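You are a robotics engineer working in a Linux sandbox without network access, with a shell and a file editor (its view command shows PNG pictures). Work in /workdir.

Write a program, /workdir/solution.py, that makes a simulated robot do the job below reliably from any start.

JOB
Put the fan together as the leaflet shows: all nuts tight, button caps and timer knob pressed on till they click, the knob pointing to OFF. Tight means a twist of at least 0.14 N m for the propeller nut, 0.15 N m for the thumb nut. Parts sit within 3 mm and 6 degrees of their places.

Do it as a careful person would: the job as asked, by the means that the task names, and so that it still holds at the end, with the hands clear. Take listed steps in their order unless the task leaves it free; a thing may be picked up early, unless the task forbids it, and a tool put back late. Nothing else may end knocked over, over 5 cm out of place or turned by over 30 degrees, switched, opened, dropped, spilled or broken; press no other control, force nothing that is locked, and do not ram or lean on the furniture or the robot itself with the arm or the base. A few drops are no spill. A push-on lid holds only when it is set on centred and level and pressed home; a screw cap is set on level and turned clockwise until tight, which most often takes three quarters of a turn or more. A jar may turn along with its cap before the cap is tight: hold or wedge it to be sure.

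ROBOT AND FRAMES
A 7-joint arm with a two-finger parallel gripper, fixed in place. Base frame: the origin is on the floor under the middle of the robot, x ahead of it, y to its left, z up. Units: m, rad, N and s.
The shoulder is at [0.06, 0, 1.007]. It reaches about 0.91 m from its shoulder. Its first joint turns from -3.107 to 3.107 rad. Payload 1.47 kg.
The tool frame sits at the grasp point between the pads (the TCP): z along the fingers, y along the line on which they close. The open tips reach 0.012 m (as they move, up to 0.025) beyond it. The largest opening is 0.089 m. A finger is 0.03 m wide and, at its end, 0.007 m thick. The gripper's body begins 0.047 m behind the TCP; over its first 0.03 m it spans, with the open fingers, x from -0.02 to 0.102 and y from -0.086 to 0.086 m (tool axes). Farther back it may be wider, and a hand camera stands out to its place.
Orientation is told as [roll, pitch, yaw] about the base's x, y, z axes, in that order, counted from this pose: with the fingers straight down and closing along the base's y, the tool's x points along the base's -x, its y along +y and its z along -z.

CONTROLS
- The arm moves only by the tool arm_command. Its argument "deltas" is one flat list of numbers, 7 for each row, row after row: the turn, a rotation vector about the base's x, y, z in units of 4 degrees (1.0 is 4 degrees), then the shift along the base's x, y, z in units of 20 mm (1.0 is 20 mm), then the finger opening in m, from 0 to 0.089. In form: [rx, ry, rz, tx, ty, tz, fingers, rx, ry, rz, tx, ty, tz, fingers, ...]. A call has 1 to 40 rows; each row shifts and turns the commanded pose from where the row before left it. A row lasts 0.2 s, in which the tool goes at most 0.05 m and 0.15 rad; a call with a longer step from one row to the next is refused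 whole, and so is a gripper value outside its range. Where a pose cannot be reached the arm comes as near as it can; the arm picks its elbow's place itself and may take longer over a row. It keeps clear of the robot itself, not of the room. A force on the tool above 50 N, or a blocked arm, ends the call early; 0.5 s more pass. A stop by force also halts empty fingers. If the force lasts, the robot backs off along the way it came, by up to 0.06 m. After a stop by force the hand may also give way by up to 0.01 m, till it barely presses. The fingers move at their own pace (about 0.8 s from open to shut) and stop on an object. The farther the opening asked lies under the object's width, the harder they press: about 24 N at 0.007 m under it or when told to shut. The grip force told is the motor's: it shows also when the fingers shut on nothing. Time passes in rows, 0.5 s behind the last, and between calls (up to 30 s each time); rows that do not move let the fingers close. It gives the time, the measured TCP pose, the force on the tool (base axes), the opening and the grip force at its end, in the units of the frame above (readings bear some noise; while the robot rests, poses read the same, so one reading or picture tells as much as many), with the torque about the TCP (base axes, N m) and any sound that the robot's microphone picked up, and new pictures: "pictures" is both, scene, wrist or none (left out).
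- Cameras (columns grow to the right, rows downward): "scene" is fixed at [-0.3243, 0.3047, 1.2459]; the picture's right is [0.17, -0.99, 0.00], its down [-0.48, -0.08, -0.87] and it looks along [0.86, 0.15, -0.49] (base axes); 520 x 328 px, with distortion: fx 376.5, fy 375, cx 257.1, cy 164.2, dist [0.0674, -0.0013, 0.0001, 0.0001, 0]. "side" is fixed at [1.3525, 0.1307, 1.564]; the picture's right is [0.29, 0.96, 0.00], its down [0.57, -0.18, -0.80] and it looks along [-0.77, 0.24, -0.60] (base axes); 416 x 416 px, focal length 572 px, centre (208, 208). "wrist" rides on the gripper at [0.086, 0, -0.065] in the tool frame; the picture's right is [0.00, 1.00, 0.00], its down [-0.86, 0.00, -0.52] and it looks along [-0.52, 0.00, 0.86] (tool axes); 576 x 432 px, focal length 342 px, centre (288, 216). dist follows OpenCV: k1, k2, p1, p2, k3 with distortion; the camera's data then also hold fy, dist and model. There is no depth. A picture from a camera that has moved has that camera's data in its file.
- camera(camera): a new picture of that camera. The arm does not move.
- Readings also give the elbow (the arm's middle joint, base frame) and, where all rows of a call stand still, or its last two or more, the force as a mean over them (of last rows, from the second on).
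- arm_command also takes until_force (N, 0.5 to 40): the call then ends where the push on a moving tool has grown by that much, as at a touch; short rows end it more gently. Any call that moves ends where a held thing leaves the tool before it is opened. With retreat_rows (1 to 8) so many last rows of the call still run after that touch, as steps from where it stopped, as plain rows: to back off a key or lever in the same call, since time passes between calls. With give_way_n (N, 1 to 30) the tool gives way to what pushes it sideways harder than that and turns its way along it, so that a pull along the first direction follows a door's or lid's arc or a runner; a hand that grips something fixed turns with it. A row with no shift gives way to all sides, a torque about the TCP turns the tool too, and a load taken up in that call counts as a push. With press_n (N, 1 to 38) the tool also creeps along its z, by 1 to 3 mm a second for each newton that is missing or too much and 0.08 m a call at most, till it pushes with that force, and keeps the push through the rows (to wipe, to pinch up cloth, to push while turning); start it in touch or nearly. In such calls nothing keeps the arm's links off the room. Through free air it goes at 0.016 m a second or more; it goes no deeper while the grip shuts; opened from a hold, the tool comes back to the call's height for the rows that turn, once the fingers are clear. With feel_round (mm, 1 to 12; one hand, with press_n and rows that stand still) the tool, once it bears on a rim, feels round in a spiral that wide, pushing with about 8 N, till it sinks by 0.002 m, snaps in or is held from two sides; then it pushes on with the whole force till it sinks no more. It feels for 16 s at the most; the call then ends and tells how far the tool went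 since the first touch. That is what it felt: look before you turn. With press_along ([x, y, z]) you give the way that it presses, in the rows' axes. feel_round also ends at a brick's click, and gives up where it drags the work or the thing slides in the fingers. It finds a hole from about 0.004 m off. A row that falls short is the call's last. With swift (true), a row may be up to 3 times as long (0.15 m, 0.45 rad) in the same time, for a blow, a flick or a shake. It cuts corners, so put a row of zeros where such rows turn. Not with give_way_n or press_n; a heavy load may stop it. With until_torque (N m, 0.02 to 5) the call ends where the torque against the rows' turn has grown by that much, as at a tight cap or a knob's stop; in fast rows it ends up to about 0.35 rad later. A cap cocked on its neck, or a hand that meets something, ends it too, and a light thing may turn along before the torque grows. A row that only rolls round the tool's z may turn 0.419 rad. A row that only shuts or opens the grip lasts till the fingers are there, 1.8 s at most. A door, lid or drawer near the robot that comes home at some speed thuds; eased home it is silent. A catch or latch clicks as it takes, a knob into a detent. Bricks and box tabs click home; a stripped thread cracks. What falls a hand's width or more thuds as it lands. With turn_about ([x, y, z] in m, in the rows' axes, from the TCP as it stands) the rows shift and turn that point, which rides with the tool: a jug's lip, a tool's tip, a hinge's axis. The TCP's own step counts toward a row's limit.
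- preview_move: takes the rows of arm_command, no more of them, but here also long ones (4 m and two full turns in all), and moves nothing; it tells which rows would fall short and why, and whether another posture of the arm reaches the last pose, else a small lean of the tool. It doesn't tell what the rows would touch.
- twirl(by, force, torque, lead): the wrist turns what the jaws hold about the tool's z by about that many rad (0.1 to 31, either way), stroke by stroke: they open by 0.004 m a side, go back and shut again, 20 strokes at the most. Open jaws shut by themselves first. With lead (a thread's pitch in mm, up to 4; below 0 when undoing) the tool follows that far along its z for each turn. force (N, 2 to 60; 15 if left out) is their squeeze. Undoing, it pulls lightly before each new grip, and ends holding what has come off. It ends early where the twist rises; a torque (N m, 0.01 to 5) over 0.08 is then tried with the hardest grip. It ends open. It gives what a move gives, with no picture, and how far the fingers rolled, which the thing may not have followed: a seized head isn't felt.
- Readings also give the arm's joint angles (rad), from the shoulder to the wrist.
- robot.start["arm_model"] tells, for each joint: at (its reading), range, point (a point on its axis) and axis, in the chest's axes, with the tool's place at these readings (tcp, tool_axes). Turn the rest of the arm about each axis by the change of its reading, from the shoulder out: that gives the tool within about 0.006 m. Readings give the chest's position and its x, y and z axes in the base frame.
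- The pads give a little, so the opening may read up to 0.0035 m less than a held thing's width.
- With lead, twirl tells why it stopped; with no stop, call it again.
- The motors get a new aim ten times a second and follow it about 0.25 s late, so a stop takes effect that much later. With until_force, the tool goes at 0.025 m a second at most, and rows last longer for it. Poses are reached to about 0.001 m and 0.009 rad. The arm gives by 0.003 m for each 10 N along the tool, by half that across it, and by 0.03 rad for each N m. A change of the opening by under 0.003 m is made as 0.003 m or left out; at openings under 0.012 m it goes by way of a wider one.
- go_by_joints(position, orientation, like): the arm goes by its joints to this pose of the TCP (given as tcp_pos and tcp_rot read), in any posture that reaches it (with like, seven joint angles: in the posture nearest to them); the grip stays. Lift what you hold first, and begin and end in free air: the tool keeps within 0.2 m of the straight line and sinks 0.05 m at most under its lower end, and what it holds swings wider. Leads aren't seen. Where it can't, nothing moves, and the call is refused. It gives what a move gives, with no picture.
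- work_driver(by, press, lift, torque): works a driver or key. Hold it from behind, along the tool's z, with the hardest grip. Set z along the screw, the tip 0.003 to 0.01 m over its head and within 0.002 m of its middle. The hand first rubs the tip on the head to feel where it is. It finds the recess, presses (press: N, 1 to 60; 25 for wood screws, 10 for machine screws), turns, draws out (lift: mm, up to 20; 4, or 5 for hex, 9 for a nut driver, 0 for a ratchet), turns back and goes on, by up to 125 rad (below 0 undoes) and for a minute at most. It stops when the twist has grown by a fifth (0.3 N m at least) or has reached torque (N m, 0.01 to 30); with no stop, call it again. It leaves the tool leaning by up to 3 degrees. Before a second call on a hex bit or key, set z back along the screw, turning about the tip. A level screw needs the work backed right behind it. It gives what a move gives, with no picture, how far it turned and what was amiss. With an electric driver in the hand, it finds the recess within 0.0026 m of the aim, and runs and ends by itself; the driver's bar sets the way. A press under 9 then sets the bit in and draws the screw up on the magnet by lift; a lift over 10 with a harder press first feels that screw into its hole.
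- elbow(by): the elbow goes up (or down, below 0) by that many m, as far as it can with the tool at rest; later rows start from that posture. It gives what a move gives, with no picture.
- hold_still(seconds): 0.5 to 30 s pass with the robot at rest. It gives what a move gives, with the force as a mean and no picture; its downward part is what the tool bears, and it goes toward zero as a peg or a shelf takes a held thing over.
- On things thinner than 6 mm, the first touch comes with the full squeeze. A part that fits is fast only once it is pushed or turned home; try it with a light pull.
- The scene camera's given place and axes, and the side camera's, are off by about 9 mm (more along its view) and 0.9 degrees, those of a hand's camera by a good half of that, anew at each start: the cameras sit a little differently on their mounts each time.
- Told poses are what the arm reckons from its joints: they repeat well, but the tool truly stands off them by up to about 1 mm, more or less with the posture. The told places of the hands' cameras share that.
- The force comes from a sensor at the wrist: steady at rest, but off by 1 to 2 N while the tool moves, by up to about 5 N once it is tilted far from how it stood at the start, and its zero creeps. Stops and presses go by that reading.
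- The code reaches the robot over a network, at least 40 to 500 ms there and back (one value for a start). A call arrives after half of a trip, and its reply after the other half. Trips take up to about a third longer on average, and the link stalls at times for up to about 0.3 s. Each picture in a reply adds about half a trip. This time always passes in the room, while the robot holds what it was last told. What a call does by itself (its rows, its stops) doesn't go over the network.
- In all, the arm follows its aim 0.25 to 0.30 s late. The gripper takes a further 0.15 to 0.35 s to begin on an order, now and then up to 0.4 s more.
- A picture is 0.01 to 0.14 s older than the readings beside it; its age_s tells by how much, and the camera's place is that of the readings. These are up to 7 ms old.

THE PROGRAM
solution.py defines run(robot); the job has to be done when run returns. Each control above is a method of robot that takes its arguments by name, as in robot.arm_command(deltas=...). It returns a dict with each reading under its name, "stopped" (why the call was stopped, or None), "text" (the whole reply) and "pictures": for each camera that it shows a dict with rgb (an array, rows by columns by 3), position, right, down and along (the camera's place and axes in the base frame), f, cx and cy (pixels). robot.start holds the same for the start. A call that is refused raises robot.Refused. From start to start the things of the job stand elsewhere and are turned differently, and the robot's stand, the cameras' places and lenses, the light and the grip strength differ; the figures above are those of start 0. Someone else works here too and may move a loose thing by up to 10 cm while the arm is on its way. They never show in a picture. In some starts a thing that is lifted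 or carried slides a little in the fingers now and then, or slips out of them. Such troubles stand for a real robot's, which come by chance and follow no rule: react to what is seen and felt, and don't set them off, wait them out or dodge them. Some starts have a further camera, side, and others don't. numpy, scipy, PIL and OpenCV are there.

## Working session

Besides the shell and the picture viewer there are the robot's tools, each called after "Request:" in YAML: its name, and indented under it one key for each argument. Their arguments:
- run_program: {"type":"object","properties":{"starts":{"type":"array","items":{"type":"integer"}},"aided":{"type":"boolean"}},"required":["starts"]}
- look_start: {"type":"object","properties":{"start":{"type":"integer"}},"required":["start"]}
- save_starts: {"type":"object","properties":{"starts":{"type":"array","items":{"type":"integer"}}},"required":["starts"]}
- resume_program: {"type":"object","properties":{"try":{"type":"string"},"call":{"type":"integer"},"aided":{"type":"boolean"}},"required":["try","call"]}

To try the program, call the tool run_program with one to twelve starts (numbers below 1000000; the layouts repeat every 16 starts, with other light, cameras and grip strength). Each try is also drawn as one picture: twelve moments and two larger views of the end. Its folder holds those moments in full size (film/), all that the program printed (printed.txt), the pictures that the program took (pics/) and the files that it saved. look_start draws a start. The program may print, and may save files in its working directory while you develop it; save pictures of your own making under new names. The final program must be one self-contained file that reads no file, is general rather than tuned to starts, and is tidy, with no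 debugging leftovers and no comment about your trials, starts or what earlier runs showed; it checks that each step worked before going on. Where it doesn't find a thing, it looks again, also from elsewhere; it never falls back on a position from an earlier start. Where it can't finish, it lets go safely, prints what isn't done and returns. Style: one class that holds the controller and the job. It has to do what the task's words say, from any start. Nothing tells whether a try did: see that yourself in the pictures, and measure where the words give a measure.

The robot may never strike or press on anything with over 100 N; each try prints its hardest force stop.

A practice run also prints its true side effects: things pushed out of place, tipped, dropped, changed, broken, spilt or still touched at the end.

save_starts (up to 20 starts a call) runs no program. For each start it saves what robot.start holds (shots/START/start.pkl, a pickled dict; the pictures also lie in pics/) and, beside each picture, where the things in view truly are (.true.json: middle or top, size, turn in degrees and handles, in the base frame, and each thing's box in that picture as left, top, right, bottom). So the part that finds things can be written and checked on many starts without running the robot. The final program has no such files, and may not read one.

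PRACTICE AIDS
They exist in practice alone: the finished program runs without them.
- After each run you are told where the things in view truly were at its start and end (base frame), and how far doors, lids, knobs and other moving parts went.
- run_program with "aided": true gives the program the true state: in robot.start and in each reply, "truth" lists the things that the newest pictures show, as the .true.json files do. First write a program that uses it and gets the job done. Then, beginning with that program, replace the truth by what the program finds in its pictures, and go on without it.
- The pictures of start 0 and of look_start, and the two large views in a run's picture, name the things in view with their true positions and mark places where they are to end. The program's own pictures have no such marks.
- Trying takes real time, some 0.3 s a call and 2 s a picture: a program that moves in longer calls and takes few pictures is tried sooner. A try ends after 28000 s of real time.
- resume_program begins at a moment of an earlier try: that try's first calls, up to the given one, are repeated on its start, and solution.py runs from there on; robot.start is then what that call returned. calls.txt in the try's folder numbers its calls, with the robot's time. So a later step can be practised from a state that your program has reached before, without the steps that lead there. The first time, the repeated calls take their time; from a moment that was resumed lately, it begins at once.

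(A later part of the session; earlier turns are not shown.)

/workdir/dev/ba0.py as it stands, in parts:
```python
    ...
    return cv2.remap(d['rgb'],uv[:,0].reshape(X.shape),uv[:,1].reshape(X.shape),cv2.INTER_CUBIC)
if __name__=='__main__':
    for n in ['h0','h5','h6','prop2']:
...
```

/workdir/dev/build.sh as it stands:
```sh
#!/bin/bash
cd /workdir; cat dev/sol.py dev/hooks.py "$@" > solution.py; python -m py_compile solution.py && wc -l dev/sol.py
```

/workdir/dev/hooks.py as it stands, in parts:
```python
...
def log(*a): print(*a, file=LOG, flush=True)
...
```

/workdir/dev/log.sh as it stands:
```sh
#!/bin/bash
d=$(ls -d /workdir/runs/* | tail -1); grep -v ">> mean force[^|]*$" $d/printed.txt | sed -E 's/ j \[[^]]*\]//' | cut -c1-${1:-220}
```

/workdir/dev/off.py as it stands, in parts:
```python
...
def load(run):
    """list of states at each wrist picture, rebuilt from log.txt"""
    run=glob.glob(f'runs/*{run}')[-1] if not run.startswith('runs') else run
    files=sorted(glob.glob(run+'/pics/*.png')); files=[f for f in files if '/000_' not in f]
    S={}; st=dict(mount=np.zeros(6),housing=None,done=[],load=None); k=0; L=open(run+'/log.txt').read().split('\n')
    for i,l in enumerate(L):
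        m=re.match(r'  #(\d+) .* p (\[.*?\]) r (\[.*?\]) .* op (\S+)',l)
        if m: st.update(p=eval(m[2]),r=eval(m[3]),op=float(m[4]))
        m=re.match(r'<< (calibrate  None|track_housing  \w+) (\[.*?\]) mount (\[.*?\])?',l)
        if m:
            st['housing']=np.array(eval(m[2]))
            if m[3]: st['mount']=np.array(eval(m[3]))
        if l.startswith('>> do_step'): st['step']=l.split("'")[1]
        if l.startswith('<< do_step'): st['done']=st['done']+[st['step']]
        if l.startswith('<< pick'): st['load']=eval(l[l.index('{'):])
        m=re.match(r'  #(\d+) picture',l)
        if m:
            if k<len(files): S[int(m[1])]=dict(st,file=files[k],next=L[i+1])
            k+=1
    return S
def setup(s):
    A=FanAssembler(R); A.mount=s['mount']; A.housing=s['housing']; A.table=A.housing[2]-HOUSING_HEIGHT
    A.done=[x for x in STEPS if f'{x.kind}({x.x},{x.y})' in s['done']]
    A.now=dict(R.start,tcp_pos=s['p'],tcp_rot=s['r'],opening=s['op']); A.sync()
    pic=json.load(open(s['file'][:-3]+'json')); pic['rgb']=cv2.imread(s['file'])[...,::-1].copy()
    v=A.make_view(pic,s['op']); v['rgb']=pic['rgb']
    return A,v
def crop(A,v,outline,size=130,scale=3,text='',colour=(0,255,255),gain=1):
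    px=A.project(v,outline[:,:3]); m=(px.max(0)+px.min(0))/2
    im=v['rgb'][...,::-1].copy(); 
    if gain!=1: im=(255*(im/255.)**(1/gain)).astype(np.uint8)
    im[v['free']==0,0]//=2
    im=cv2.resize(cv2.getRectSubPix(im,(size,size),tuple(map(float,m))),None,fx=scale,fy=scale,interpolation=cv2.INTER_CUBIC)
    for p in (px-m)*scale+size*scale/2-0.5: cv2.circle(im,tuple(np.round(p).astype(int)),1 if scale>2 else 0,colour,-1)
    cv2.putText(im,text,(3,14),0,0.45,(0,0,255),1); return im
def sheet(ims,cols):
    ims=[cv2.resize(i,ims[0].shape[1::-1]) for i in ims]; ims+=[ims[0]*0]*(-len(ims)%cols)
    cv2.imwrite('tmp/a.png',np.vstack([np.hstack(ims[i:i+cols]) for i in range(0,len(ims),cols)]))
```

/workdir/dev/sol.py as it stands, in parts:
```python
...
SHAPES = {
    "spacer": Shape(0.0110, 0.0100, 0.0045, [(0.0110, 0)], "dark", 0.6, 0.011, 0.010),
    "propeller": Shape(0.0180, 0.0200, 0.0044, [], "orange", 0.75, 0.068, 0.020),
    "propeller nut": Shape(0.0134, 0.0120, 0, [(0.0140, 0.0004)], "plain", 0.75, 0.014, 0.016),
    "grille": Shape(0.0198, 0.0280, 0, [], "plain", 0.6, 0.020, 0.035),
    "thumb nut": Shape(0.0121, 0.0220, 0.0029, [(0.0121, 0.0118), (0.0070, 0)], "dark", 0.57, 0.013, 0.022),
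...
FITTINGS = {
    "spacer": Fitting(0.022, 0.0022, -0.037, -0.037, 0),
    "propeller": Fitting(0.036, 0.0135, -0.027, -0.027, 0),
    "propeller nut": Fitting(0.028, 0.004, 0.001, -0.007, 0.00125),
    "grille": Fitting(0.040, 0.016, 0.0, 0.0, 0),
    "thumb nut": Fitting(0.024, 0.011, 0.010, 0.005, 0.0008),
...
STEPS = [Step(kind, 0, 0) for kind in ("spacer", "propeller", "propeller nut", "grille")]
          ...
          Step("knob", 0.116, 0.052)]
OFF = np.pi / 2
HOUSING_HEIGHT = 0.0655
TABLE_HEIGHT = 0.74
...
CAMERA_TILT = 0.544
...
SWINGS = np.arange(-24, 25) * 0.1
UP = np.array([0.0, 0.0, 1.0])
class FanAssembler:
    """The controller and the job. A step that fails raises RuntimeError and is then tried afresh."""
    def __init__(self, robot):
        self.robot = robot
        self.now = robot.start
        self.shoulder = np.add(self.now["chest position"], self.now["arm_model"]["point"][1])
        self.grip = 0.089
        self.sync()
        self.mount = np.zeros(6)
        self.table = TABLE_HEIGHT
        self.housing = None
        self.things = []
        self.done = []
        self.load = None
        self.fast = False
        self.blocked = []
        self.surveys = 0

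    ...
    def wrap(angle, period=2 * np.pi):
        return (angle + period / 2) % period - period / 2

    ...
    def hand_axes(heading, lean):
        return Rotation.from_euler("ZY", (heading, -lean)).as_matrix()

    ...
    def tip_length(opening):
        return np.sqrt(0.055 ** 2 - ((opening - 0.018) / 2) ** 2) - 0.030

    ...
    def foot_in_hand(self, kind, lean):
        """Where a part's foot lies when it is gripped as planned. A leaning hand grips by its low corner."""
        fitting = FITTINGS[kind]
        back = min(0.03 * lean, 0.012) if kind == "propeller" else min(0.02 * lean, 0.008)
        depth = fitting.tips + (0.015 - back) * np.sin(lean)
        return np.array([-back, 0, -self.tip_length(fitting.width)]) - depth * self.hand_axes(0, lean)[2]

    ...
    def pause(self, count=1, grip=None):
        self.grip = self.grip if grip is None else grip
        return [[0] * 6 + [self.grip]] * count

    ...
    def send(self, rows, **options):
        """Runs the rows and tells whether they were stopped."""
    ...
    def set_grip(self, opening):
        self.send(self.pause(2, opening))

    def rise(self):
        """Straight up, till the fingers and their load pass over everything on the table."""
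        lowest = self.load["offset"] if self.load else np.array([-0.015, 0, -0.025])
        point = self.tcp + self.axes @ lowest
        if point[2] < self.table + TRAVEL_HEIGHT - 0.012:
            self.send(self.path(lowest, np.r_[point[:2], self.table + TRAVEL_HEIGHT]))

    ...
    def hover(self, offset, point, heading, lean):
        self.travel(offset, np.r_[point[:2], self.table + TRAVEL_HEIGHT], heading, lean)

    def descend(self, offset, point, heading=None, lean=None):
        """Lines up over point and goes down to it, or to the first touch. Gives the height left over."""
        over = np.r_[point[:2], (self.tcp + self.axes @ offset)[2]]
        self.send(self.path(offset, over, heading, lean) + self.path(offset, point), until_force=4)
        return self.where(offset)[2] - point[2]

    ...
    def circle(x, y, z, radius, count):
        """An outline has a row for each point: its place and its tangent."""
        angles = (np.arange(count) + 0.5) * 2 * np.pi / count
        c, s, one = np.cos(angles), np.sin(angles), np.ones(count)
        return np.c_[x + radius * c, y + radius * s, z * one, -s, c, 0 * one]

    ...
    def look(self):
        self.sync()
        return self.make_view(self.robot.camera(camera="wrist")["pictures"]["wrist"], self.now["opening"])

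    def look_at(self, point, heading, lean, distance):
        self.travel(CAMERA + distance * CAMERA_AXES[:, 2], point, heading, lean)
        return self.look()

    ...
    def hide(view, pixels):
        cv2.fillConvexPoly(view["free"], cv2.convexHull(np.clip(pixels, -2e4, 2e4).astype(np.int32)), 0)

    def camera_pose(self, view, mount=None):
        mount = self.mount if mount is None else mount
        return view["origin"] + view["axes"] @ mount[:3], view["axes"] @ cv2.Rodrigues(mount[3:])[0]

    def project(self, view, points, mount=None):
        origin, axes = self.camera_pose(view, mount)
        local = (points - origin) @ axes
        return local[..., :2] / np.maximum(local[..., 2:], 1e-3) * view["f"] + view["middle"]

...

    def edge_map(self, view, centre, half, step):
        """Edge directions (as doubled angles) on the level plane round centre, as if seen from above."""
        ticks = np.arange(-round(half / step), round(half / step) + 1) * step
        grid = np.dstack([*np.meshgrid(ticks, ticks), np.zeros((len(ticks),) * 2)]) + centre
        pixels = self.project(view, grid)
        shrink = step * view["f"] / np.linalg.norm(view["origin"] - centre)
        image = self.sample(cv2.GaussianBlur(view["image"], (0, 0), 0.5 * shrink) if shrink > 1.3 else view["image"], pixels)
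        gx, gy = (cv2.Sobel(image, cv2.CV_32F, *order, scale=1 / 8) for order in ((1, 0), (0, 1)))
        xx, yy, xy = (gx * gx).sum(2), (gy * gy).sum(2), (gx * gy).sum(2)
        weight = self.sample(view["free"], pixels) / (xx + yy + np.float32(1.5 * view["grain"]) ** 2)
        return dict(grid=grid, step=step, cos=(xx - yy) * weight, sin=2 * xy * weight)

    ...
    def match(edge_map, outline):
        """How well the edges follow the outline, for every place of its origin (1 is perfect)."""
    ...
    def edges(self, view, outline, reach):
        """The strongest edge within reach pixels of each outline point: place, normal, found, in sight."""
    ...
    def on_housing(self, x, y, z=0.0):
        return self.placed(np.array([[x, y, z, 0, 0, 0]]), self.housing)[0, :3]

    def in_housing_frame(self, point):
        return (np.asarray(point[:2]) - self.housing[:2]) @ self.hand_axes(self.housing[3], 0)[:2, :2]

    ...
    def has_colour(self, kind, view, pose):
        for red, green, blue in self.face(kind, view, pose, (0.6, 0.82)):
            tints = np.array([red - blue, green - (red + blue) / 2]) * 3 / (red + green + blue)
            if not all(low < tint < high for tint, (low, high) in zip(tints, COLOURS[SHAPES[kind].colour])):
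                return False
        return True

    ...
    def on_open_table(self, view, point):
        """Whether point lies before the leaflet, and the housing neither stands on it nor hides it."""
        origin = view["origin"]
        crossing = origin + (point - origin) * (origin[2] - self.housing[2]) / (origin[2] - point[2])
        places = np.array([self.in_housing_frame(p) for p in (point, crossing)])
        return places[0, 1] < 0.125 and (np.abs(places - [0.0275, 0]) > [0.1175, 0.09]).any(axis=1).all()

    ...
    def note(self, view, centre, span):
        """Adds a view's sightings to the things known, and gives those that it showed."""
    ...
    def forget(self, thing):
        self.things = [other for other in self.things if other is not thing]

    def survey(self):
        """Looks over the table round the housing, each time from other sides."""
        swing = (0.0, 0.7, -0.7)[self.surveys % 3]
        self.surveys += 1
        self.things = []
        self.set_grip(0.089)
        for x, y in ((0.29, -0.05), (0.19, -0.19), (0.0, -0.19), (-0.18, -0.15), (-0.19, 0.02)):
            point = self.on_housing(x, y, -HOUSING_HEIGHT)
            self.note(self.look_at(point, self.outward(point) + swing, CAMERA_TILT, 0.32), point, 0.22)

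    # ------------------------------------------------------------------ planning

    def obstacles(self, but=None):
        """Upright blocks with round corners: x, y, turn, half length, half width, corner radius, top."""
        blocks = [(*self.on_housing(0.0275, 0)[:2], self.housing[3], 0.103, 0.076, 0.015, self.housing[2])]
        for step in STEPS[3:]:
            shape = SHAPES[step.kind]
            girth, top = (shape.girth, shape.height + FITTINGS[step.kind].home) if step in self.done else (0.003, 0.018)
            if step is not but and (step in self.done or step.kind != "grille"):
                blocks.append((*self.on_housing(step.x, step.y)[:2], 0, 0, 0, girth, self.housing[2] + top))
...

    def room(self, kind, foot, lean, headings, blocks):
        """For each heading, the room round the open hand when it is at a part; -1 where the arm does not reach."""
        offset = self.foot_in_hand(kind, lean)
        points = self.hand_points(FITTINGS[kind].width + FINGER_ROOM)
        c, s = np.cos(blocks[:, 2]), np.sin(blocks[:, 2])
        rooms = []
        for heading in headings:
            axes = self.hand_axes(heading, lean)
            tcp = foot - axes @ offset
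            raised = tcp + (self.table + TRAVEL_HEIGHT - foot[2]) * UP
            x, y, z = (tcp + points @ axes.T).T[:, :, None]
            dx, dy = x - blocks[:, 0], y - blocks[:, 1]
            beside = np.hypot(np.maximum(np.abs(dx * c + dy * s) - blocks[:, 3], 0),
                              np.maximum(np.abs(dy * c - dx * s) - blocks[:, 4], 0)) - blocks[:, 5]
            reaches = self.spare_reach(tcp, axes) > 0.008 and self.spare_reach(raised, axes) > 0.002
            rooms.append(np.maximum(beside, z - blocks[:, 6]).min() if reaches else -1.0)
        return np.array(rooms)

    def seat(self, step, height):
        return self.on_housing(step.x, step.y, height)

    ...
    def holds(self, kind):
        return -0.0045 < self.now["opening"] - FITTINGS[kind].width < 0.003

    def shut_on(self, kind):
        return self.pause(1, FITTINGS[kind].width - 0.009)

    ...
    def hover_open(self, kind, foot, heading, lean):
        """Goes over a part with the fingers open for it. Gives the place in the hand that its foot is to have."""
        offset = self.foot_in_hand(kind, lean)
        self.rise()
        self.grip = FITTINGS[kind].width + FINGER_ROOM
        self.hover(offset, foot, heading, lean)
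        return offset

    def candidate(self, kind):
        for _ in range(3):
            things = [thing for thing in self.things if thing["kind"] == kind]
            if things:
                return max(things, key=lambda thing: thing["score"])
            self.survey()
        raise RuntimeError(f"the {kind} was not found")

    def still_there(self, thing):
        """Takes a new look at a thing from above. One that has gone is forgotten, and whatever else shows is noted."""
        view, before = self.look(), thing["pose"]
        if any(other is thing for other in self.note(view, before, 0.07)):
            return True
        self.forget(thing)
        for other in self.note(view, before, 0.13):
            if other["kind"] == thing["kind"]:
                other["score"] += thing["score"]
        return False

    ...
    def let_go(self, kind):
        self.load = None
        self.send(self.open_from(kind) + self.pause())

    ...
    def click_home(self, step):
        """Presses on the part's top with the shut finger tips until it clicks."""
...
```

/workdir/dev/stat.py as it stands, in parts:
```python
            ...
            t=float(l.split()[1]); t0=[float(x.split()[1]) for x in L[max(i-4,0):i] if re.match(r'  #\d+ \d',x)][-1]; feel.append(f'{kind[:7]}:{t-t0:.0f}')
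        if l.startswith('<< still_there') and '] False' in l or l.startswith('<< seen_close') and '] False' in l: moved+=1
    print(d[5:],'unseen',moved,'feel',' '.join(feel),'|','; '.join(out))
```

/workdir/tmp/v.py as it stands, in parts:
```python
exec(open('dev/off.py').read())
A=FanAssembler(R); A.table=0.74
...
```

```bash
cd /workdir && python - <<'E'
import glob,re,collections
C=collections.defaultdict(collections.Counter)
for f in glob.glob('runs/033*/printed.txt'):
    for p in open(f).readline().split('; '):
        m=re.match(r'(.*?) (tilt (\d+)|gone)',p)
        if m: C['cap' if 'cap' in m[1] else m[1]][m[3] or 'gone']+=1
for k,v in C.items(): print(k,dict(v))
exec(open('dev/off.py').read())
ims=[]
for run in sorted(glob.glob('runs/033*')):
    S=load(run); L=open(run+'/log.txt').read().split('\n')
    res=[re.match(r'(.*?) (tilt (\d+) off (\[.*\])|gone)',p) for p in open(run+'/printed.txt').readline().split('; ')][:-1]
    k=0; last=None
    for i,l in enumerate(L):
        if l.startswith('<< seen_close') or l.startswith('<< still_there'): last=eval(l[l.index('[{'):l.index('}]')+2])[0]
        if l.startswith('<< pick'):
            n=next(int(x.split()[0][1:]) for x in L[i:] if 'picture' in x); m=res[k]; k+=1
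            if m[3] and int(m[3])>20:
                A,v=setup(S[n]); p=np.array(last['pose'][:3])+np.array(eval(m[4]))/1000
                ims.append(crop(A,v,np.r_[p,0,0,0][None]+np.array([[0.03,0,0,0,0,0],[-0.03,0,0,0,0,0]]),60,3,f'{m[1][:9]} {m[3]} {run[-2:]}#{n}'))
sheet(ims,7)
E
```

```text
spacer {'0': 5, '7': 1}
propeller nut {'0': 4, '180': 2}
thumb nut {'67': 1, '0': 16, '90': 4, '180': 3}
cap {'180': 6, '0': 9, '90': 1, '89': 1}
knob {'81': 1, '90': 1, '86': 1, '0': 2}
```

View /workdir/tmp/a.png

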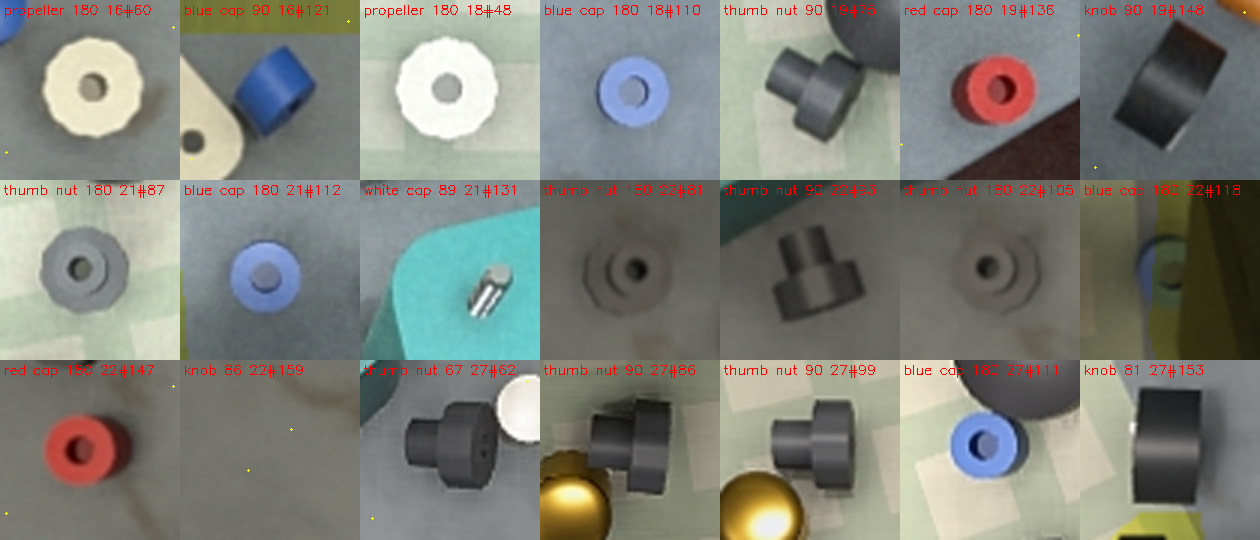

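```bash
cd /workdir && cp dev/sol.py dev/sol_039.py && python - <<'E'
s=open('dev/sol.py').read()
new='''    # -------------------------------------------------------------- fallen parts

    @staticmethod
    def drums(kind):
        """A small round part as a stack of cylinders from its top down: radius, lower and upper end."""
        shape = SHAPES[kind]
        return np.c_[shape.rims, [shape.top] + [height for _, height in shape.rims[:-1]]]

    def resting_height(self, kind, tilt):
        """How high the middle of a part's top cylinder lies over the table when the part is tipped by tilt."""
        drums = self.drums(kind)
        ends = np.c_[drums[:, 1], np.r_[SHAPES[kind].height, drums[1:, 2]]] - drums[0, 1:].mean()
        return (drums[:, :1] * np.sin(tilt) - ends * np.cos(tilt)).max()

    def resting_outline(self, kind, view, spot, tilt, turn):
        """The edges in sight of a part whose top is tipped by tilt towards turn, cast on the level of spot."""
        drums, bore, axes = self.drums(kind), SHAPES[kind].bore, self.hand_axes(turn, -tilt)
        origin = self.camera_pose(view)[0]
        foot = np.r_[spot[:2], self.table + self.resting_height(kind, tilt)] - drums[0, 1:].mean() * axes[:, 2]
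        eye = (origin - foot) @ axes
        side = np.array([-eye[1], eye[0]]) / np.hypot(*eye[:2])
        rings = [(radius, z) for radius, *ends in drums for z in ends] + [(bore or SOCKET, 0), (bore, drums[0, 2])]
        points = np.vstack([self.circle(0, 0, z, radius, int(4000 * radius)) for radius, z in rings if radius]
                           + [(*way * radius * side, z, 0, 0, 1) for radius, low, high in drums for way in (-1, 1)
                              for z in np.arange(low + 0.001, high, 0.001)])
        rays = points[:, None, :3] + np.arange(1, 40, 2)[:, None] * 0.001 * eye / np.linalg.norm(eye)
        across, along = np.hypot(rays[..., :1], rays[..., 1:2]), rays[..., 2:]
        points = points[~((across < drums[:, 0] - 2e-4) & (along > drums[:, 1]) & (along < drums[:, 2])).any(axis=(1, 2))]
        rays = np.array([points[:, :3], points[:, :3] + 1e-4 * points[:, 3:]]) @ axes.T + foot - origin
        cast, ahead = origin + rays * (spot[2] - origin[2]) / rays[..., 2:]
        return np.c_[cast - spot, (ahead - cast) / (np.linalg.norm(ahead - cast, axis=1, keepdims=True) + 1e-12)]

    def best_rest(self, kind, views, spot, span, turns):
        """The way of resting near spot that explains most of the views' edges."""
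        spot = np.r_[spot[:2], self.table + 0.011]
        maps = [self.edge_map(view, spot, span + 0.03, 0.001) for view in views]
        grid, rests = maps[0]["grid"][30:-30, 30:-30], []
        ways = [(tilt, turn) for tilt in (1.17, np.pi / 2) for turn in np.arange(turns) * 2 * np.pi / turns]
        for tilt, turn in [(0.0, 0.0), (np.pi, 0.0)] + ways:
            outlines = [self.resting_outline(kind, view, spot, tilt, turn) for view in views]
            counts = [len(outline) for outline in outlines]
            shares = np.average(list(map(self.match, maps, outlines)), axis=0, weights=counts)[30:-30, 30:-30]
            cell = np.unravel_index(shares.argmax(), shares.shape)
            rests.append(Rest((shares[cell] - 0.35) * np.mean(counts), shares[cell], tilt, turn, *grid[cell][:2]))
        return max(rests)

'''
s=s.replace("    # ------------------------------------------------------------------ planning\n",new+"    # ------------------------------------------------------------------ planning\n")
s=s.replace("OFF = np.pi / 2\n",'''# How a loose part rests: the evidence for it, the share of its outline that fits, and its pose.
Rest = namedtuple("Rest", "evidence share tilt turn x y")
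SOCKET = 0.004
OFF = np.pi / 2
''')
open('dev/sol.py','w').write(s)
E
cat > dev/t9.py <<'E'
exec(open('dev/off.py').read())
import time
def drops():
    out=[]
    for run in sorted(glob.glob('runs/033*')):
        S=load(run); L=open(run+'/log.txt').read().split('\n')
        res=[re.match(r'(.*?) (tilt (\d+) off (\[.*\])|gone)',p) for p in open(run+'/printed.txt').readline().split('; ')][:-1]
        k=0; last=None
        for i,l in enumerate(L):
            if l.startswith('<< seen_close') or l.startswith('<< still_there'): last=eval(l[l.index('[{'):l.index('}]')+2])[0]
            if l.startswith('<< pick'):
                n=next(int(x.split()[0][1:]) for x in L[i:] if 'picture' in x); m=res[k]; k+=1
                if m[3]: out.append(dict(run=run,S=S,n=n,kind=m[1],tilt=int(m[3]),p=np.array(last['pose'][:3])+np.array(eval(m[4]))/1000))
    return out
def draw(A,v,kind,r,text,size=70,scale=3):
    spot=np.r_[r.x,r.y,A.table+0.011]; o=A.resting_outline(kind,v,spot,r.tilt,r.turn); o[:,:3]+=spot
    return crop(A,v,o[::2],size,scale,text)
if __name__=='__main__':
    ims=[]
    for d in drops():
        A,v=setup(d['S'][d['n']]); t=time.time(); r=A.best_rest(d['kind'],[v],d['p'],0.012,24)
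        if d['tilt']>20 or r.tilt>0:
            ims.append(draw(A,v,d['kind'],r,f"{d['tilt']}>{np.degrees(r.tilt):.0f} e{r.evidence:.0f} s{r.share:.2f}"))
        else: print(d['kind'],round(r.evidence),round(r.share,2),end='; ')
    print(time.time()-t); sheet(ims,7)
E
python dev/t9.py
```

```text
thumb nut 41 0.73; thumb nut -3 0.32; thumb nut 11 0.46; thumb nut 58 0.9; thumb nut 11 0.45; thumb nut 52 0.85; thumb nut 42 0.74; thumb nut 17 0.49; red cap 49 0.92; knob 59 0.79; spacer 31 0.62; propeller nut 53 0.84; thumb nut 54 0.86; thumb nut 17 0.51; thumb nut 42 0.75; blue cap 33 0.73; white cap 50 0.94; propeller nut 59 0.89; thumb nut 30 0.62; thumb nut 32 0.65; thumb nut 41 0.72; knob 66 0.85; spacer 37 0.67; thumb nut 34 0.66; propeller nut 63 0.93; thumb nut 55 0.87; white cap 49 0.93; 0.18050789833068848
```

View /workdir/tmp/a.png

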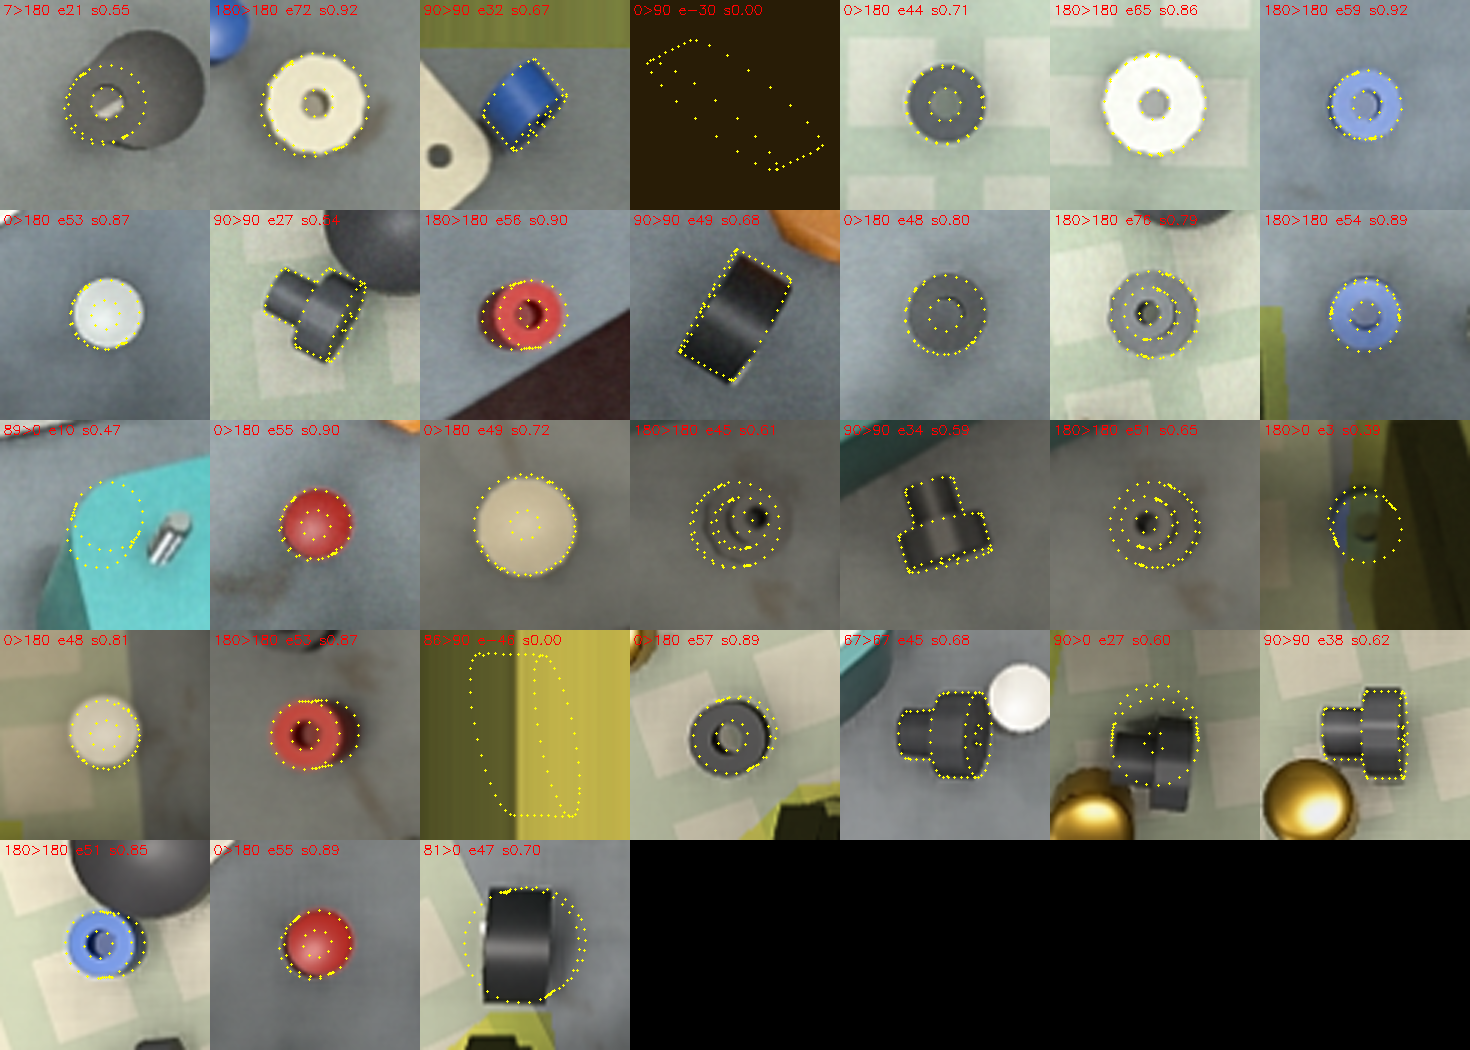

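```bash
cd /workdir && python - <<'E'
s=open('dev/sol.py').read()
s=s.replace('''    def edge_map(self, view, centre, half, step):
        """Edge directions (as doubled angles) on the level plane round centre, as if seen from above."""''','''    def edge_map(self, view, centre, half, step, sharp=False):
        """Edge directions (as doubled angles) on the level plane round centre, as if seen from above.
        With sharp, smooth shading does not count."""''')
s=s.replace('''        return dict(grid=grid, step=step, cos=''','''        if sharp:
            weight *= 1 - cv2.morphologyEx(xx + yy, cv2.MORPH_OPEN, np.ones((5, 5))) / (xx + yy + 1e-6)
        return dict(grid=grid, step=step, cos=''')
s=s.replace("maps = [self.edge_map(view, spot, span + 0.03, 0.001) for view in views]","maps = [self.edge_map(view, spot, span + 0.03, 0.001, sharp=True) for view in views]")
s=s.replace('''        return np.c_[cast - spot, (ahead - cast) / (np.linalg.norm(ahead - cast, axis=1, keepdims=True) + 1e-12)]
''','''        outline = np.c_[cast - spot, (ahead - cast) / (np.linalg.norm(ahead - cast, axis=1, keepdims=True) + 1e-12)]
        return outline[np.unique(np.round(outline[:, :2] / 0.0014), axis=0, return_index=True)[1]]
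''')
open('dev/sol.py','w').write(s)
E
sed -i 's/o\[::2\]/o/' dev/t9.py; python dev/t9.py
```

```text
thumb nut 26 0.67; thumb nut -12 0.21; thumb nut 11 0.5; thumb nut 37 0.81; thumb nut 16 0.59; thumb nut 37 0.81; thumb nut 33 0.76; thumb nut 25 0.71; white cap 29 0.99; red cap 25 0.76; knob 33 0.76; propeller nut 38 0.81; thumb nut 35 0.79; thumb nut 14 0.53; thumb nut 28 0.69; white cap 32 0.92; spacer 30 0.77; propeller nut 40 0.92; thumb nut 16 0.58; thumb nut 27 0.67; thumb nut 34 0.88; red cap 24 0.85; knob 40 0.82; spacer 33 0.77; propeller nut 43 0.96; thumb nut 14 0.56; spacer 38 0.84; propeller nut 38 0.82; thumb nut 39 0.83; white cap 29 0.85; red cap 22 0.78; 0.23837900161743164
```

View /workdir/tmp/a.png

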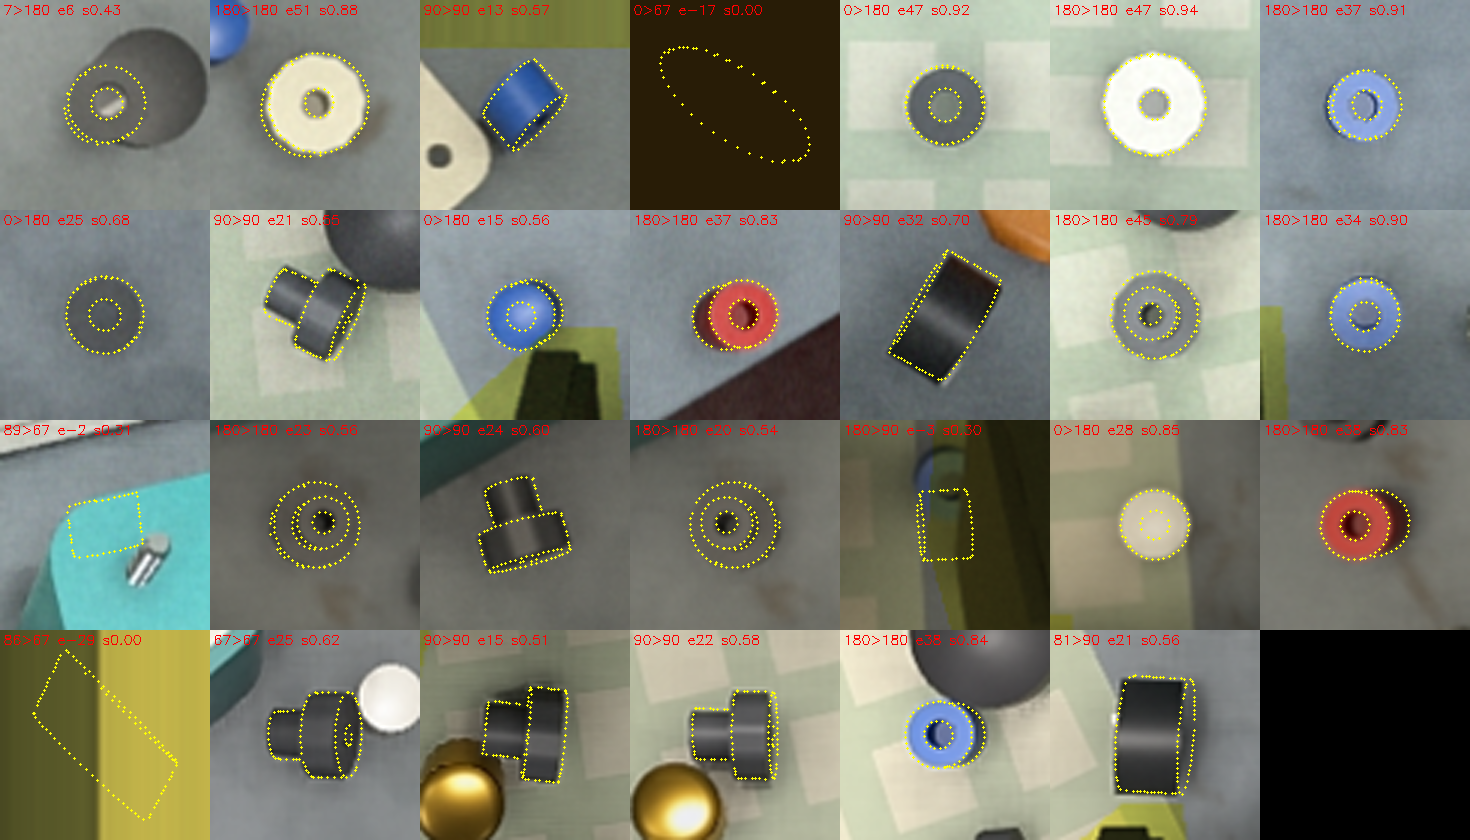

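```bash
cd /workdir && python - <<'E'
s=open('dev/sol.py').read()
old='''        return max(rests)

'''
new='''        return max(rests)

    def rests_in_colour(self, kind, view, rest):
        level = self.table + self.resting_height(kind, rest.tilt)
        return self.has_colour(kind, view, np.array([rest.x, rest.y, level - SHAPES[kind].top]))

    def suspects(self, kind, views):
        """The spots where the survey's views show something like the part in any position, the likeliest first."""
        taken = [[self.on_housing(x, y, z) for x in (-0.09, 0.145) for y in (-0.09, 0.09) for z in (0, -HOUSING_HEIGHT)]]
        for thing in self.things:
            shape, (x, y, z, _) = SHAPES[thing["kind"]], thing["pose"]
            taken.append(np.vstack([self.circle(x, y, z + height, shape.girth, 16) for height in (0, shape.top)])[:, :3])
        rests = []
        for view, centre in views:
            for corners in taken:
                self.hide(view, self.project(view, np.array(corners)))
            for shift in np.mgrid[-0.15:0.2:0.1, -0.15:0.2:0.1].reshape(2, -1).T:
                rest = self.best_rest(kind, [view], centre[:2] + shift, 0.05, 24)
                if (rest.share > 0.42 and self.rests_in_colour(kind, view, rest)
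                        and self.on_open_table(view, np.array([rest.x, rest.y, self.table + 0.02]))):
                    rests.append(rest)
        spots = []
        for rest in sorted(rests, reverse=True):
            if all(np.linalg.norm(spot - rest[-2:]) > 0.02 for spot in spots):
                spots.append(np.array(rest[-2:]))
        return spots[:3]

    def study(self, kind, spot, span):
        """Looks at a spot from above and from two sides. Tells how the part rests there, or None."""
        views = []
        self.set_grip(0.089)
        for swing, lean in ((0, CAMERA_TILT), (0.8, 0.05), (-0.8, 0.05)):
            point = np.r_[spot, self.table]
            views.append(self.look_at(point, self.outward(spot) + swing, lean, 0.235 if lean > 0.1 else 0.26))
            rest = self.best_rest(kind, views, spot, span, 48)
            spot, span = np.array(rest[-2:]), 0.012
        return rest if rest.share > 0.45 and self.rests_in_colour(kind, views[0], rest) else None

    def low_offset(self, kind, lean):
        """The point of the table under the finger tips' middle when they all but touch it."""
        return -self.tip_length(FITTINGS[kind].width) * UP - (0.0015 + 0.015 * abs(np.sin(lean))) * self.hand_axes(0, lean)[2]

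    def turn_up(self, kind, rest):
        """Grips a fallen part across its axis, tips it up by leaning the hand, and sets it down in the clear.
        One that lies awkwardly is only moved there. Gives the new spot."""
        foot = np.array([rest.x, rest.y, self.table])
        thing, outward = dict(kind=kind, pose=np.r_[foot, 0]), self.outward(foot)
        blocks, choices = self.obstacles(thing), []
        for lean in (TIP_FROM, 0.0, 0.2, 0.4):
            turns = rest.turn + np.array([0] if lean == TIP_FROM else [0, np.pi])
            swings = SWINGS if rest.tilt > 3 else self.wrap(turns - outward)
            rooms = self.room(kind, foot, lean, outward + swings, blocks, self.low_offset(kind, lean))
            merits = np.minimum(rooms, 0.008) - (abs(swings) > 2.5) - 0.0005 * abs(swings) - 0.01 * (lean + 0.3)
            choices.append((merits.max(), outward + swings[merits.argmax()], lean))
        merit, heading, lean = max(choices)
        offset = self.low_offset(kind, lean)
        if merit < -0.5:
            raise RuntimeError(f"the fallen {kind} is out of reach")
        self.hover_open(kind, foot, heading, lean)
        self.descend(offset, foot, heading, lean)
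        self.send(self.shut_on(kind) + self.pause())
        if not self.holds(kind):
            self.let_go(kind)
            return foot[:2]
        self.load = dict(kind=kind, offset=offset, lean=lean, heading=heading, source=thing)
        lean = TIP_TO if lean == TIP_FROM else lean
        offset, choices = self.low_offset(kind, lean), []
        for spot in [self.on_housing(x, y, -HOUSING_HEIGHT) for x in np.arange(-0.1, 0.33, 0.02) for y in (-0.15, -0.19)]:
            headings = self.outward(spot) + np.array([-1.4, 1.4])
            merits = np.minimum(self.room(kind, spot, lean, headings, blocks, offset), 0.03)
            choices.append((merits.max() - 0.02 * np.linalg.norm(spot - foot), headings[merits.argmax()], *spot))
        _, heading, *spot = max(choices)
        self.hover(offset, spot, heading, lean)
        if self.descend(offset, np.array(spot), heading, lean) > 0.015:
            raise RuntimeError(f"the {kind} could not be set down")
        self.let_go(kind)
        self.rise()
        return np.array(spot[:2])

    def stand_up(self, kind, spot):
        """Turns the part at spot until it stands upright. Tells whether it does."""
        for turn in range(6):
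            rest = self.study(kind, spot, 0.045 if turn else 0.015)
            if rest is None:
                break
            if rest.tilt == 0:
                self.things.append(dict(kind=kind, pose=np.array([rest.x, rest.y, self.table, 0]), score=1, range=1))
                return True
            spot = self.turn_up(kind, rest)
        return False

'''
assert s.count(old)==1
s=s.replace(old,new)
s=s.replace("for tilt, turn in [(0.0, 0.0), (np.pi, 0.0)] + ways:","for tilt, turn in ways + [(0.0, 0.0)] + [(np.pi, 0.0)] * (kind != \"spacer\"):")
s=s.replace("SOCKET = 0.004\n","SOCKET = 0.004\nTIP_FROM, TIP_TO = -0.3, 1.0\n")
s=s.replace('''    def room(self, kind, foot, lean, headings, blocks):
        """For each heading, the room round the open hand when it is at a part; -1 where the arm does not reach."""
        offset = self.foot_in_hand(kind, lean)
''','''    def room(self, kind, foot, lean, headings, blocks, offset=None):
        """For each heading, the room round the open hand when it is at a part; -1 where the arm does not reach."""
        offset = self.foot_in_hand(kind, lean) if offset is None else offset
''')
s=s.replace('''        """Looks over the table round the housing, each time from other sides."""''','''        """Looks over the table round the housing, each time from other sides. Gives the views and their middles."""''')
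s=s.replace('''        self.things = []
        self.set_grip(0.089)
''','''        self.things, views = [], []
        self.set_grip(0.089)
''')
s=s.replace('''            self.note(self.look_at(point, self.outward(point) + swing, CAMERA_TILT, 0.32), point, 0.22)
''','''            views.append((self.look_at(point, self.outward(point) + swing, CAMERA_TILT, 0.32), point))
            self.note(*views[-1], 0.22)
        return views
''')
old=s[s.index("    def candidate(self"):s.index("    def still_there(self")]
new='''    def candidate(self, kind):
        """The likeliest known part of a kind. If there is none, the table is searched, also for a fallen one."""
        def known():
            return [thing for thing in self.things if thing["kind"] == kind]

        if not known():
            views = self.survey()
            for spot in self.suspects(kind, views) if SHAPES[kind].rims and not known() else []:
                if self.stand_up(kind, spot):
                    break
        if not known():
            raise RuntimeError(f"the {kind} was not found")
        return max(known(), key=lambda thing: thing["score"])

'''
s=s.replace(old,new)
open('dev/sol.py','w').write(s)
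E
cat > dev/t10.py <<'E'
exec(open('dev/t9.py').read().split("if __name__")[0])
D=drops(); ims=[]
CASES=[(run,sorted(load(run))[-5:],[d for d in D if d['run']==run and d['tilt']>20]) for run in sorted(glob.glob('runs/033*'))]
CASES.append(('runs/039_start99',[263,265,267,269,271],[dict(kind='thumb nut',tilt=67,p=np.array([0.433,0.434,0.75]))]))
for run,ns,ds in CASES:
    S=load(run); A,_=setup(S[ns[-1]]); views=[]
    for n,(x,y) in zip(ns,((0.29, -0.05), (0.19, -0.19), (0.0, -0.19), (-0.18, -0.15), (-0.19, 0.02))):
        v=setup(S[n])[1]; views.append((v,A.on_housing(x,y,-HOUSING_HEIGHT))); A.note(*views[-1],0.22)
    print(run)
    for kind in sorted({d['kind'] for d in ds}):
        V=[(dict(v,free=v['free'].copy()),c) for v,c in views]
        t=time.time(); sp=A.suspects(kind,V); t=time.time()-t
        for d in ds:
            if d['kind']!=kind: continue
            up=[(t_['kind'],round(t_['score'],1)) for t_ in A.things if np.linalg.norm(t_['pose'][:2]-d['p'][:2])<0.015]
            print('  ',kind,d['tilt'],A.in_housing_frame(d['p']).round(2),'taken for',up,'suspects',[round(1000*np.linalg.norm(s-d['p'][:2])) for s in sp],f'{t:.0f}s')
E
python dev/t10.py
```

```text
runs/033_start16
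   blue cap 90 [ 0.36 -0.03] taken for [] suspects [] 21s
   propeller nut 180 [ 0.19 -0.13] taken for [('thumb nut', np.float64(0.6)), ('propeller nut', np.float64(0.8))] suspects [240, 330, 561] 25s
runs/033_start18
   blue cap 180 [ 0.06 -0.15] taken for [('blue cap', np.float64(2.0))] suspects [] 25s
   propeller nut 180 [-0.17 -0.14] taken for [('propeller nut', np.float64(2.5))] suspects [512, 298, 91] 27s
runs/033_start19
   knob 90 [ 0.25 -0.16] taken for [] suspects [1, 271, 178] 26s
   red cap 180 [ 0.12 -0.23] taken for [('red cap', np.float64(1.0))] suspects [] 22s
   thumb nut 90 [-0.22 -0.1 ] taken for [] suspects [7, 99, 539] 26s
runs/033_start21
   blue cap 180 [-0.07 -0.17] taken for [('blue cap', np.float64(1.0))] suspects [] 20s
   thumb nut 180 [-0.21 -0.12] taken for [('thumb nut', np.float64(0.6))] suspects [79, 130, 263] 28s
   white cap 89 [-0.06  0.1 ] taken for [] suspects [313, 406, 388] 25s
runs/033_start22
   blue cap 180 [-0.12 -0.14] taken for [('blue cap', np.float64(1.9))] suspects [] 22s
   knob 86 [0.25 0.06] taken for [] suspects [75, 80, 60] 24s
   red cap 180 [-0.04 -0.16] taken for [('red cap', np.float64(1.0))] suspects [] 21s
   thumb nut 180 [-0.02 -0.12] taken for [('thumb nut', np.float64(0.7))] suspects [163, 101, 276] 26s
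   thumb nut 90 [ 0.08 -0.11] taken for [] suspects [78, 7, 378] 26s
   thumb nut 180 [-0.02 -0.12] taken for [('thumb nut', np.float64(0.7))] suspects [163, 102, 276] 26s
runs/033_start27
   blue cap 180 [-0.22 -0.1 ] taken for [('blue cap', np.float64(1.9))] suspects [] 24s
   knob 81 [-0.12 -0.12] taken for [("lamp's smoke cap", np.float32(0.7))] suspects [473, 423, 502] 32s
   thumb nut 67 [ 0.14 -0.11] taken for [] suspects [5, 351, 296] 33s
   thumb nut 90 [-0.22 -0.14] taken for [] suspects [362, 7, 75] 33s
   thumb nut 90 [-0.22 -0.14] taken for [] suspects [362, 7, 75] 33s
runs/039_start99
   thumb nut 67 [ 0.15 -0.13] taken for [] suspects [5, 416, 444] 23s
```

```bash
cd /workdir && cat > dev/t11.py <<'E'
exec(open('dev/t9.py').read().split("if __name__")[0])
import collections
def both(A,v,kind,p,span=0.006):
    spot=np.r_[p[:2],A.table+0.011]; m=A.edge_map(v,spot,span+0.03,0.001,sharp=True); out=[]
    for tilt in (0,np.pi):
        o=A.resting_outline(kind,v,spot,tilt,0); out+= [A.match(m,o)[30:-30,30:-30].max(),len(o)]
    return out
R_=collections.defaultdict(list)
for run in sorted(glob.glob('runs/03[59]_*')):
    S=load(run); L=open(run+'/log.txt').read().split('\n'); n=None
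    for l in L:
        m=re.match(r'  #(\d+) picture',l)
        if m: n=int(m[1])
        if (l.startswith('<< seen_close') or l.startswith('<< still_there')) and '] True' in l:
            t=eval(l[l.index('[{'):l.index('}]')+2])[0]
            if t['kind'] in ('grille','propeller','spacer'): continue
            A,v=setup(S[n]); R_[(t['kind'],l[3:8])].append(both(A,v,t['kind'],np.array(t['pose'])))
for d in drops():
    if d['tilt']==180: A,v=setup(d['S'][d['n']]); R_[(d['kind'],'INV')].append(both(A,v,d['kind'],d['p'],0.012))
pickle.dump(dict(R_),open('tmp/inv.pkl','wb'))
for k in sorted(R_):
    a=np.array(R_[k]); print(k,len(a),end=' ')
    for th in (0.35,0.5):
        e=(a[:,2]-th)*a[:,3]-(a[:,0]-th)*a[:,1]; print(th,np.percentile(e,[0,50,90,100]).round(0),end=' ')
    print('dshare',np.percentile(a[:,2]-a[:,0],[0,50,90,100]).round(2),'up',np.percentile(a[:,0],[0,50]).round(2))
E
python dev/t11.py
```

```text
('blue cap', 'INV') 4 0.35 [-4.  8. 10. 11.] 0.5 [-6.  6.  7.  8.] dshare [-0.04 -0.02  0.    0.01] up [0.26 0.88]
('blue cap', 'seen_') 20 0.35 [-9. -7. -5. -4.] 0.5 [-11.  -9.  -7.  -6.] dshare [-0.18 -0.14 -0.09 -0.06] up [0.16 0.62]
('blue cap', 'still') 21 0.35 [-10.  -7.  -6.   0.] 0.5 [-12.  -9.  -8.  -2.] dshare [-0.22 -0.18 -0.15 -0.08] up [0.63 0.77]
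('knob', 'seen_') 20 0.35 [-11.  -8.  -6.  -5.] 0.5 [-14. -11.  -9.  -7.] dshare [-0.14 -0.11 -0.09 -0.08] up [0.52 0.65]
('knob', 'still') 20 0.35 [-11.  -8.  -6.  -4.] 0.5 [-14. -11.  -8.  -7.] dshare [-0.16 -0.13 -0.11 -0.1 ] up [0.64 0.75]
('propeller nut', 'INV') 2 0.35 [ 4.  7.  9. 10.] 0.5 [2. 5. 7. 7.] dshare [-0.05 -0.02  0.    0.01] up [0.93 0.93]
('propeller nut', 'seen_') 24 0.35 [-20. -12.  -7.  -2.] 0.5 [-23. -15. -10.  -5.] dshare [-0.27 -0.16 -0.07 -0.01] up [0.14 0.58]
('propeller nut', 'still') 28 0.35 [-12.  -4.  -1.  -0.] 0.5 [-14.  -7.  -3.  -3.] dshare [-0.17 -0.11 -0.08 -0.08] up [0.54 0.79]
('red cap', 'INV') 2 0.35 [ 9. 10. 10. 10.] 0.5 [6. 7. 7. 7.] dshare [-0.01  0.01  0.02  0.03] up [0.8  0.82]
('red cap', 'seen_') 20 0.35 [-10.  -5.  -3.  -1.] 0.5 [-12.  -8.  -6.  -3.] dshare [-0.18 -0.13 -0.07  0.04] up [0.06 0.67]
('red cap', 'still') 21 0.35 [-9. -7. -3. -1.] 0.5 [-11.  -9.  -5.  -3.] dshare [-0.21 -0.16 -0.13 -0.1 ] up [0.64 0.76]
('thumb nut', 'INV') 3 0.35 [ 6. 10. 11. 11.] 0.5 [1. 4. 6. 6.] dshare [-0.05 -0.01  0.02  0.03] up [0.53 0.55]
('thumb nut', 'seen_') 90 0.35 [-51. -39. -29. -16.] 0.5 [-55. -43. -34. -22.] dshare [-0.5  -0.39 -0.32 -0.19] up [0.4  0.69]
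('thumb nut', 'still') 92 0.35 [-35. -27. -21. -18.] 0.5 [-40. -32. -27. -24.] dshare [-0.44 -0.36 -0.28 -0.23] up [0.56 0.78]
('white cap', 'seen_') 20 0.35 [-9. -6. -5. -4.] 0.5 [-12.  -8.  -7.  -6.] dshare [-0.18 -0.14 -0.1  -0.1 ] up [0.48 0.66]
('white cap', 'still') 20 0.35 [-8. -5. -3. -0.] 0.5 [-10.  -7.  -6.  -3.] dshare [-0.2  -0.16 -0.13 -0.09] up [0.69 0.77]
```

```bash
cd /workdir && python - <<'E'
s=open('dev/sol.py').read()
s=s.replace("(shares[cell] - 0.35)","(shares[cell] - 0.42)")
s=s.replace('''            if thing["pose"] is None''','')
s=s.replace('''        for thing in self.things:
            shape, (x, y, z, _) = SHAPES[thing["kind"]], thing["pose"]
''','''        for thing in (thing for thing in self.things if thing["score"] > 0.9):
            shape, (x, y, z, _) = SHAPES[thing["kind"]], thing["pose"]
''')
s=s.replace('''                self.things.append(dict(kind=kind, pose=np.array([rest.x, rest.y, self.table, 0]), score=1, range=1))
''','''                pose = np.array([rest.x, rest.y, self.table, 0])
                self.things.append(dict(kind=kind, pose=pose, score=1, range=1, studied=True))
''')
s=s.replace('''        view, before = self.look(), thing["pose"]
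        if any(other is thing for other in self.note(view, before, 0.07)):
''','''        view, kind, before = self.look(), thing["kind"], thing["pose"]
        if SHAPES[kind].rims and "studied" not in thing:
            rest = self.best_rest(kind, [view], before, 0.012, 24)
            if rest.tilt and rest.share > 0.45:
                self.forget(thing)
                self.stand_up(kind, before[:2])
                return False
        if any(other is thing for other in self.note(view, before, 0.07)):
''')
s=s.replace('''            if other["kind"] == thing["kind"]:
                other["score"] += thing["score"]''','''            if other["kind"] == kind:
                other["score"] += thing["score"]''')
s=s.replace('''"""Takes a new look at a thing from above. One that has gone is forgotten, and whatever else shows is noted."""''','''"""Takes a new look at a thing from above. One that has fallen is stood up. One that has gone is forgotten,
        and whatever else shows is noted."""''')
open('dev/sol.py','w').write(s)
E
cat > dev/t12.py <<'E'
exec(open('dev/t9.py').read().split("if __name__")[0])
k=0
for run in sorted(glob.glob('runs/03[59]_*')):
    S=load(run); L=open(run+'/log.txt').read().split('\n'); n=None
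    for l in L:
        m=re.match(r'  #(\d+) picture',l)
        if m: n=int(m[1])
        if l.startswith('<< still_there'):
            t=eval(l[l.index('[{'):l.index('}]')+2])[0]
            if t['kind'] in ('grille','propeller'): continue
            A,v=setup(S[n]); r=A.best_rest(t['kind'],[v],np.array(t['pose']),0.012,24); k+=1
            if r.tilt and r.share>0.4: print(run,n,t['kind'],'] True' in l,np.round(r,2))
print(k)
E
python dev/t12.py
cat > tmp/only.py <<'E'
def _only(self):
    self.mount=np.array(MOUNT); self.housing=np.array([0.2328, 0.5631, 0.8052, -0.0066]); self.table=0.7397; self.done=STEPS[:10]; self.grip=0.0305
    step=STEPS[10]
    def show():
        self.look_at(self.seat(step,0),self.outward(self.seat(step,0)),CAMERA_TILT,0.2)
        print([(t['centre'],t['tilt']) for t in self.robot.truth if 'red b' in t['name']])
    show()
    try: self.click_home(step)
    except RuntimeError as e: print(e)
    self.set_grip(0.03); show()
FanAssembler.assemble=_only
E
grep "<< calibrate" runs/039_start102/log.txt | sed -E 's/.*mount (\[[^]]*\]).*/MOUNT=\1/' >> tmp/only.py; tail -1 tmp/only.py; dev/build.sh tmp/only.py
```

```text
runs/035_start78 131 thumb nut False [-0.43  0.41  1.57  0.    0.14  0.53]
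237
MOUNT=[0.0024, 0.0006, -0.0021, -0.0043, -0.0039, 0.0046]
1210 dev/sol.py
```

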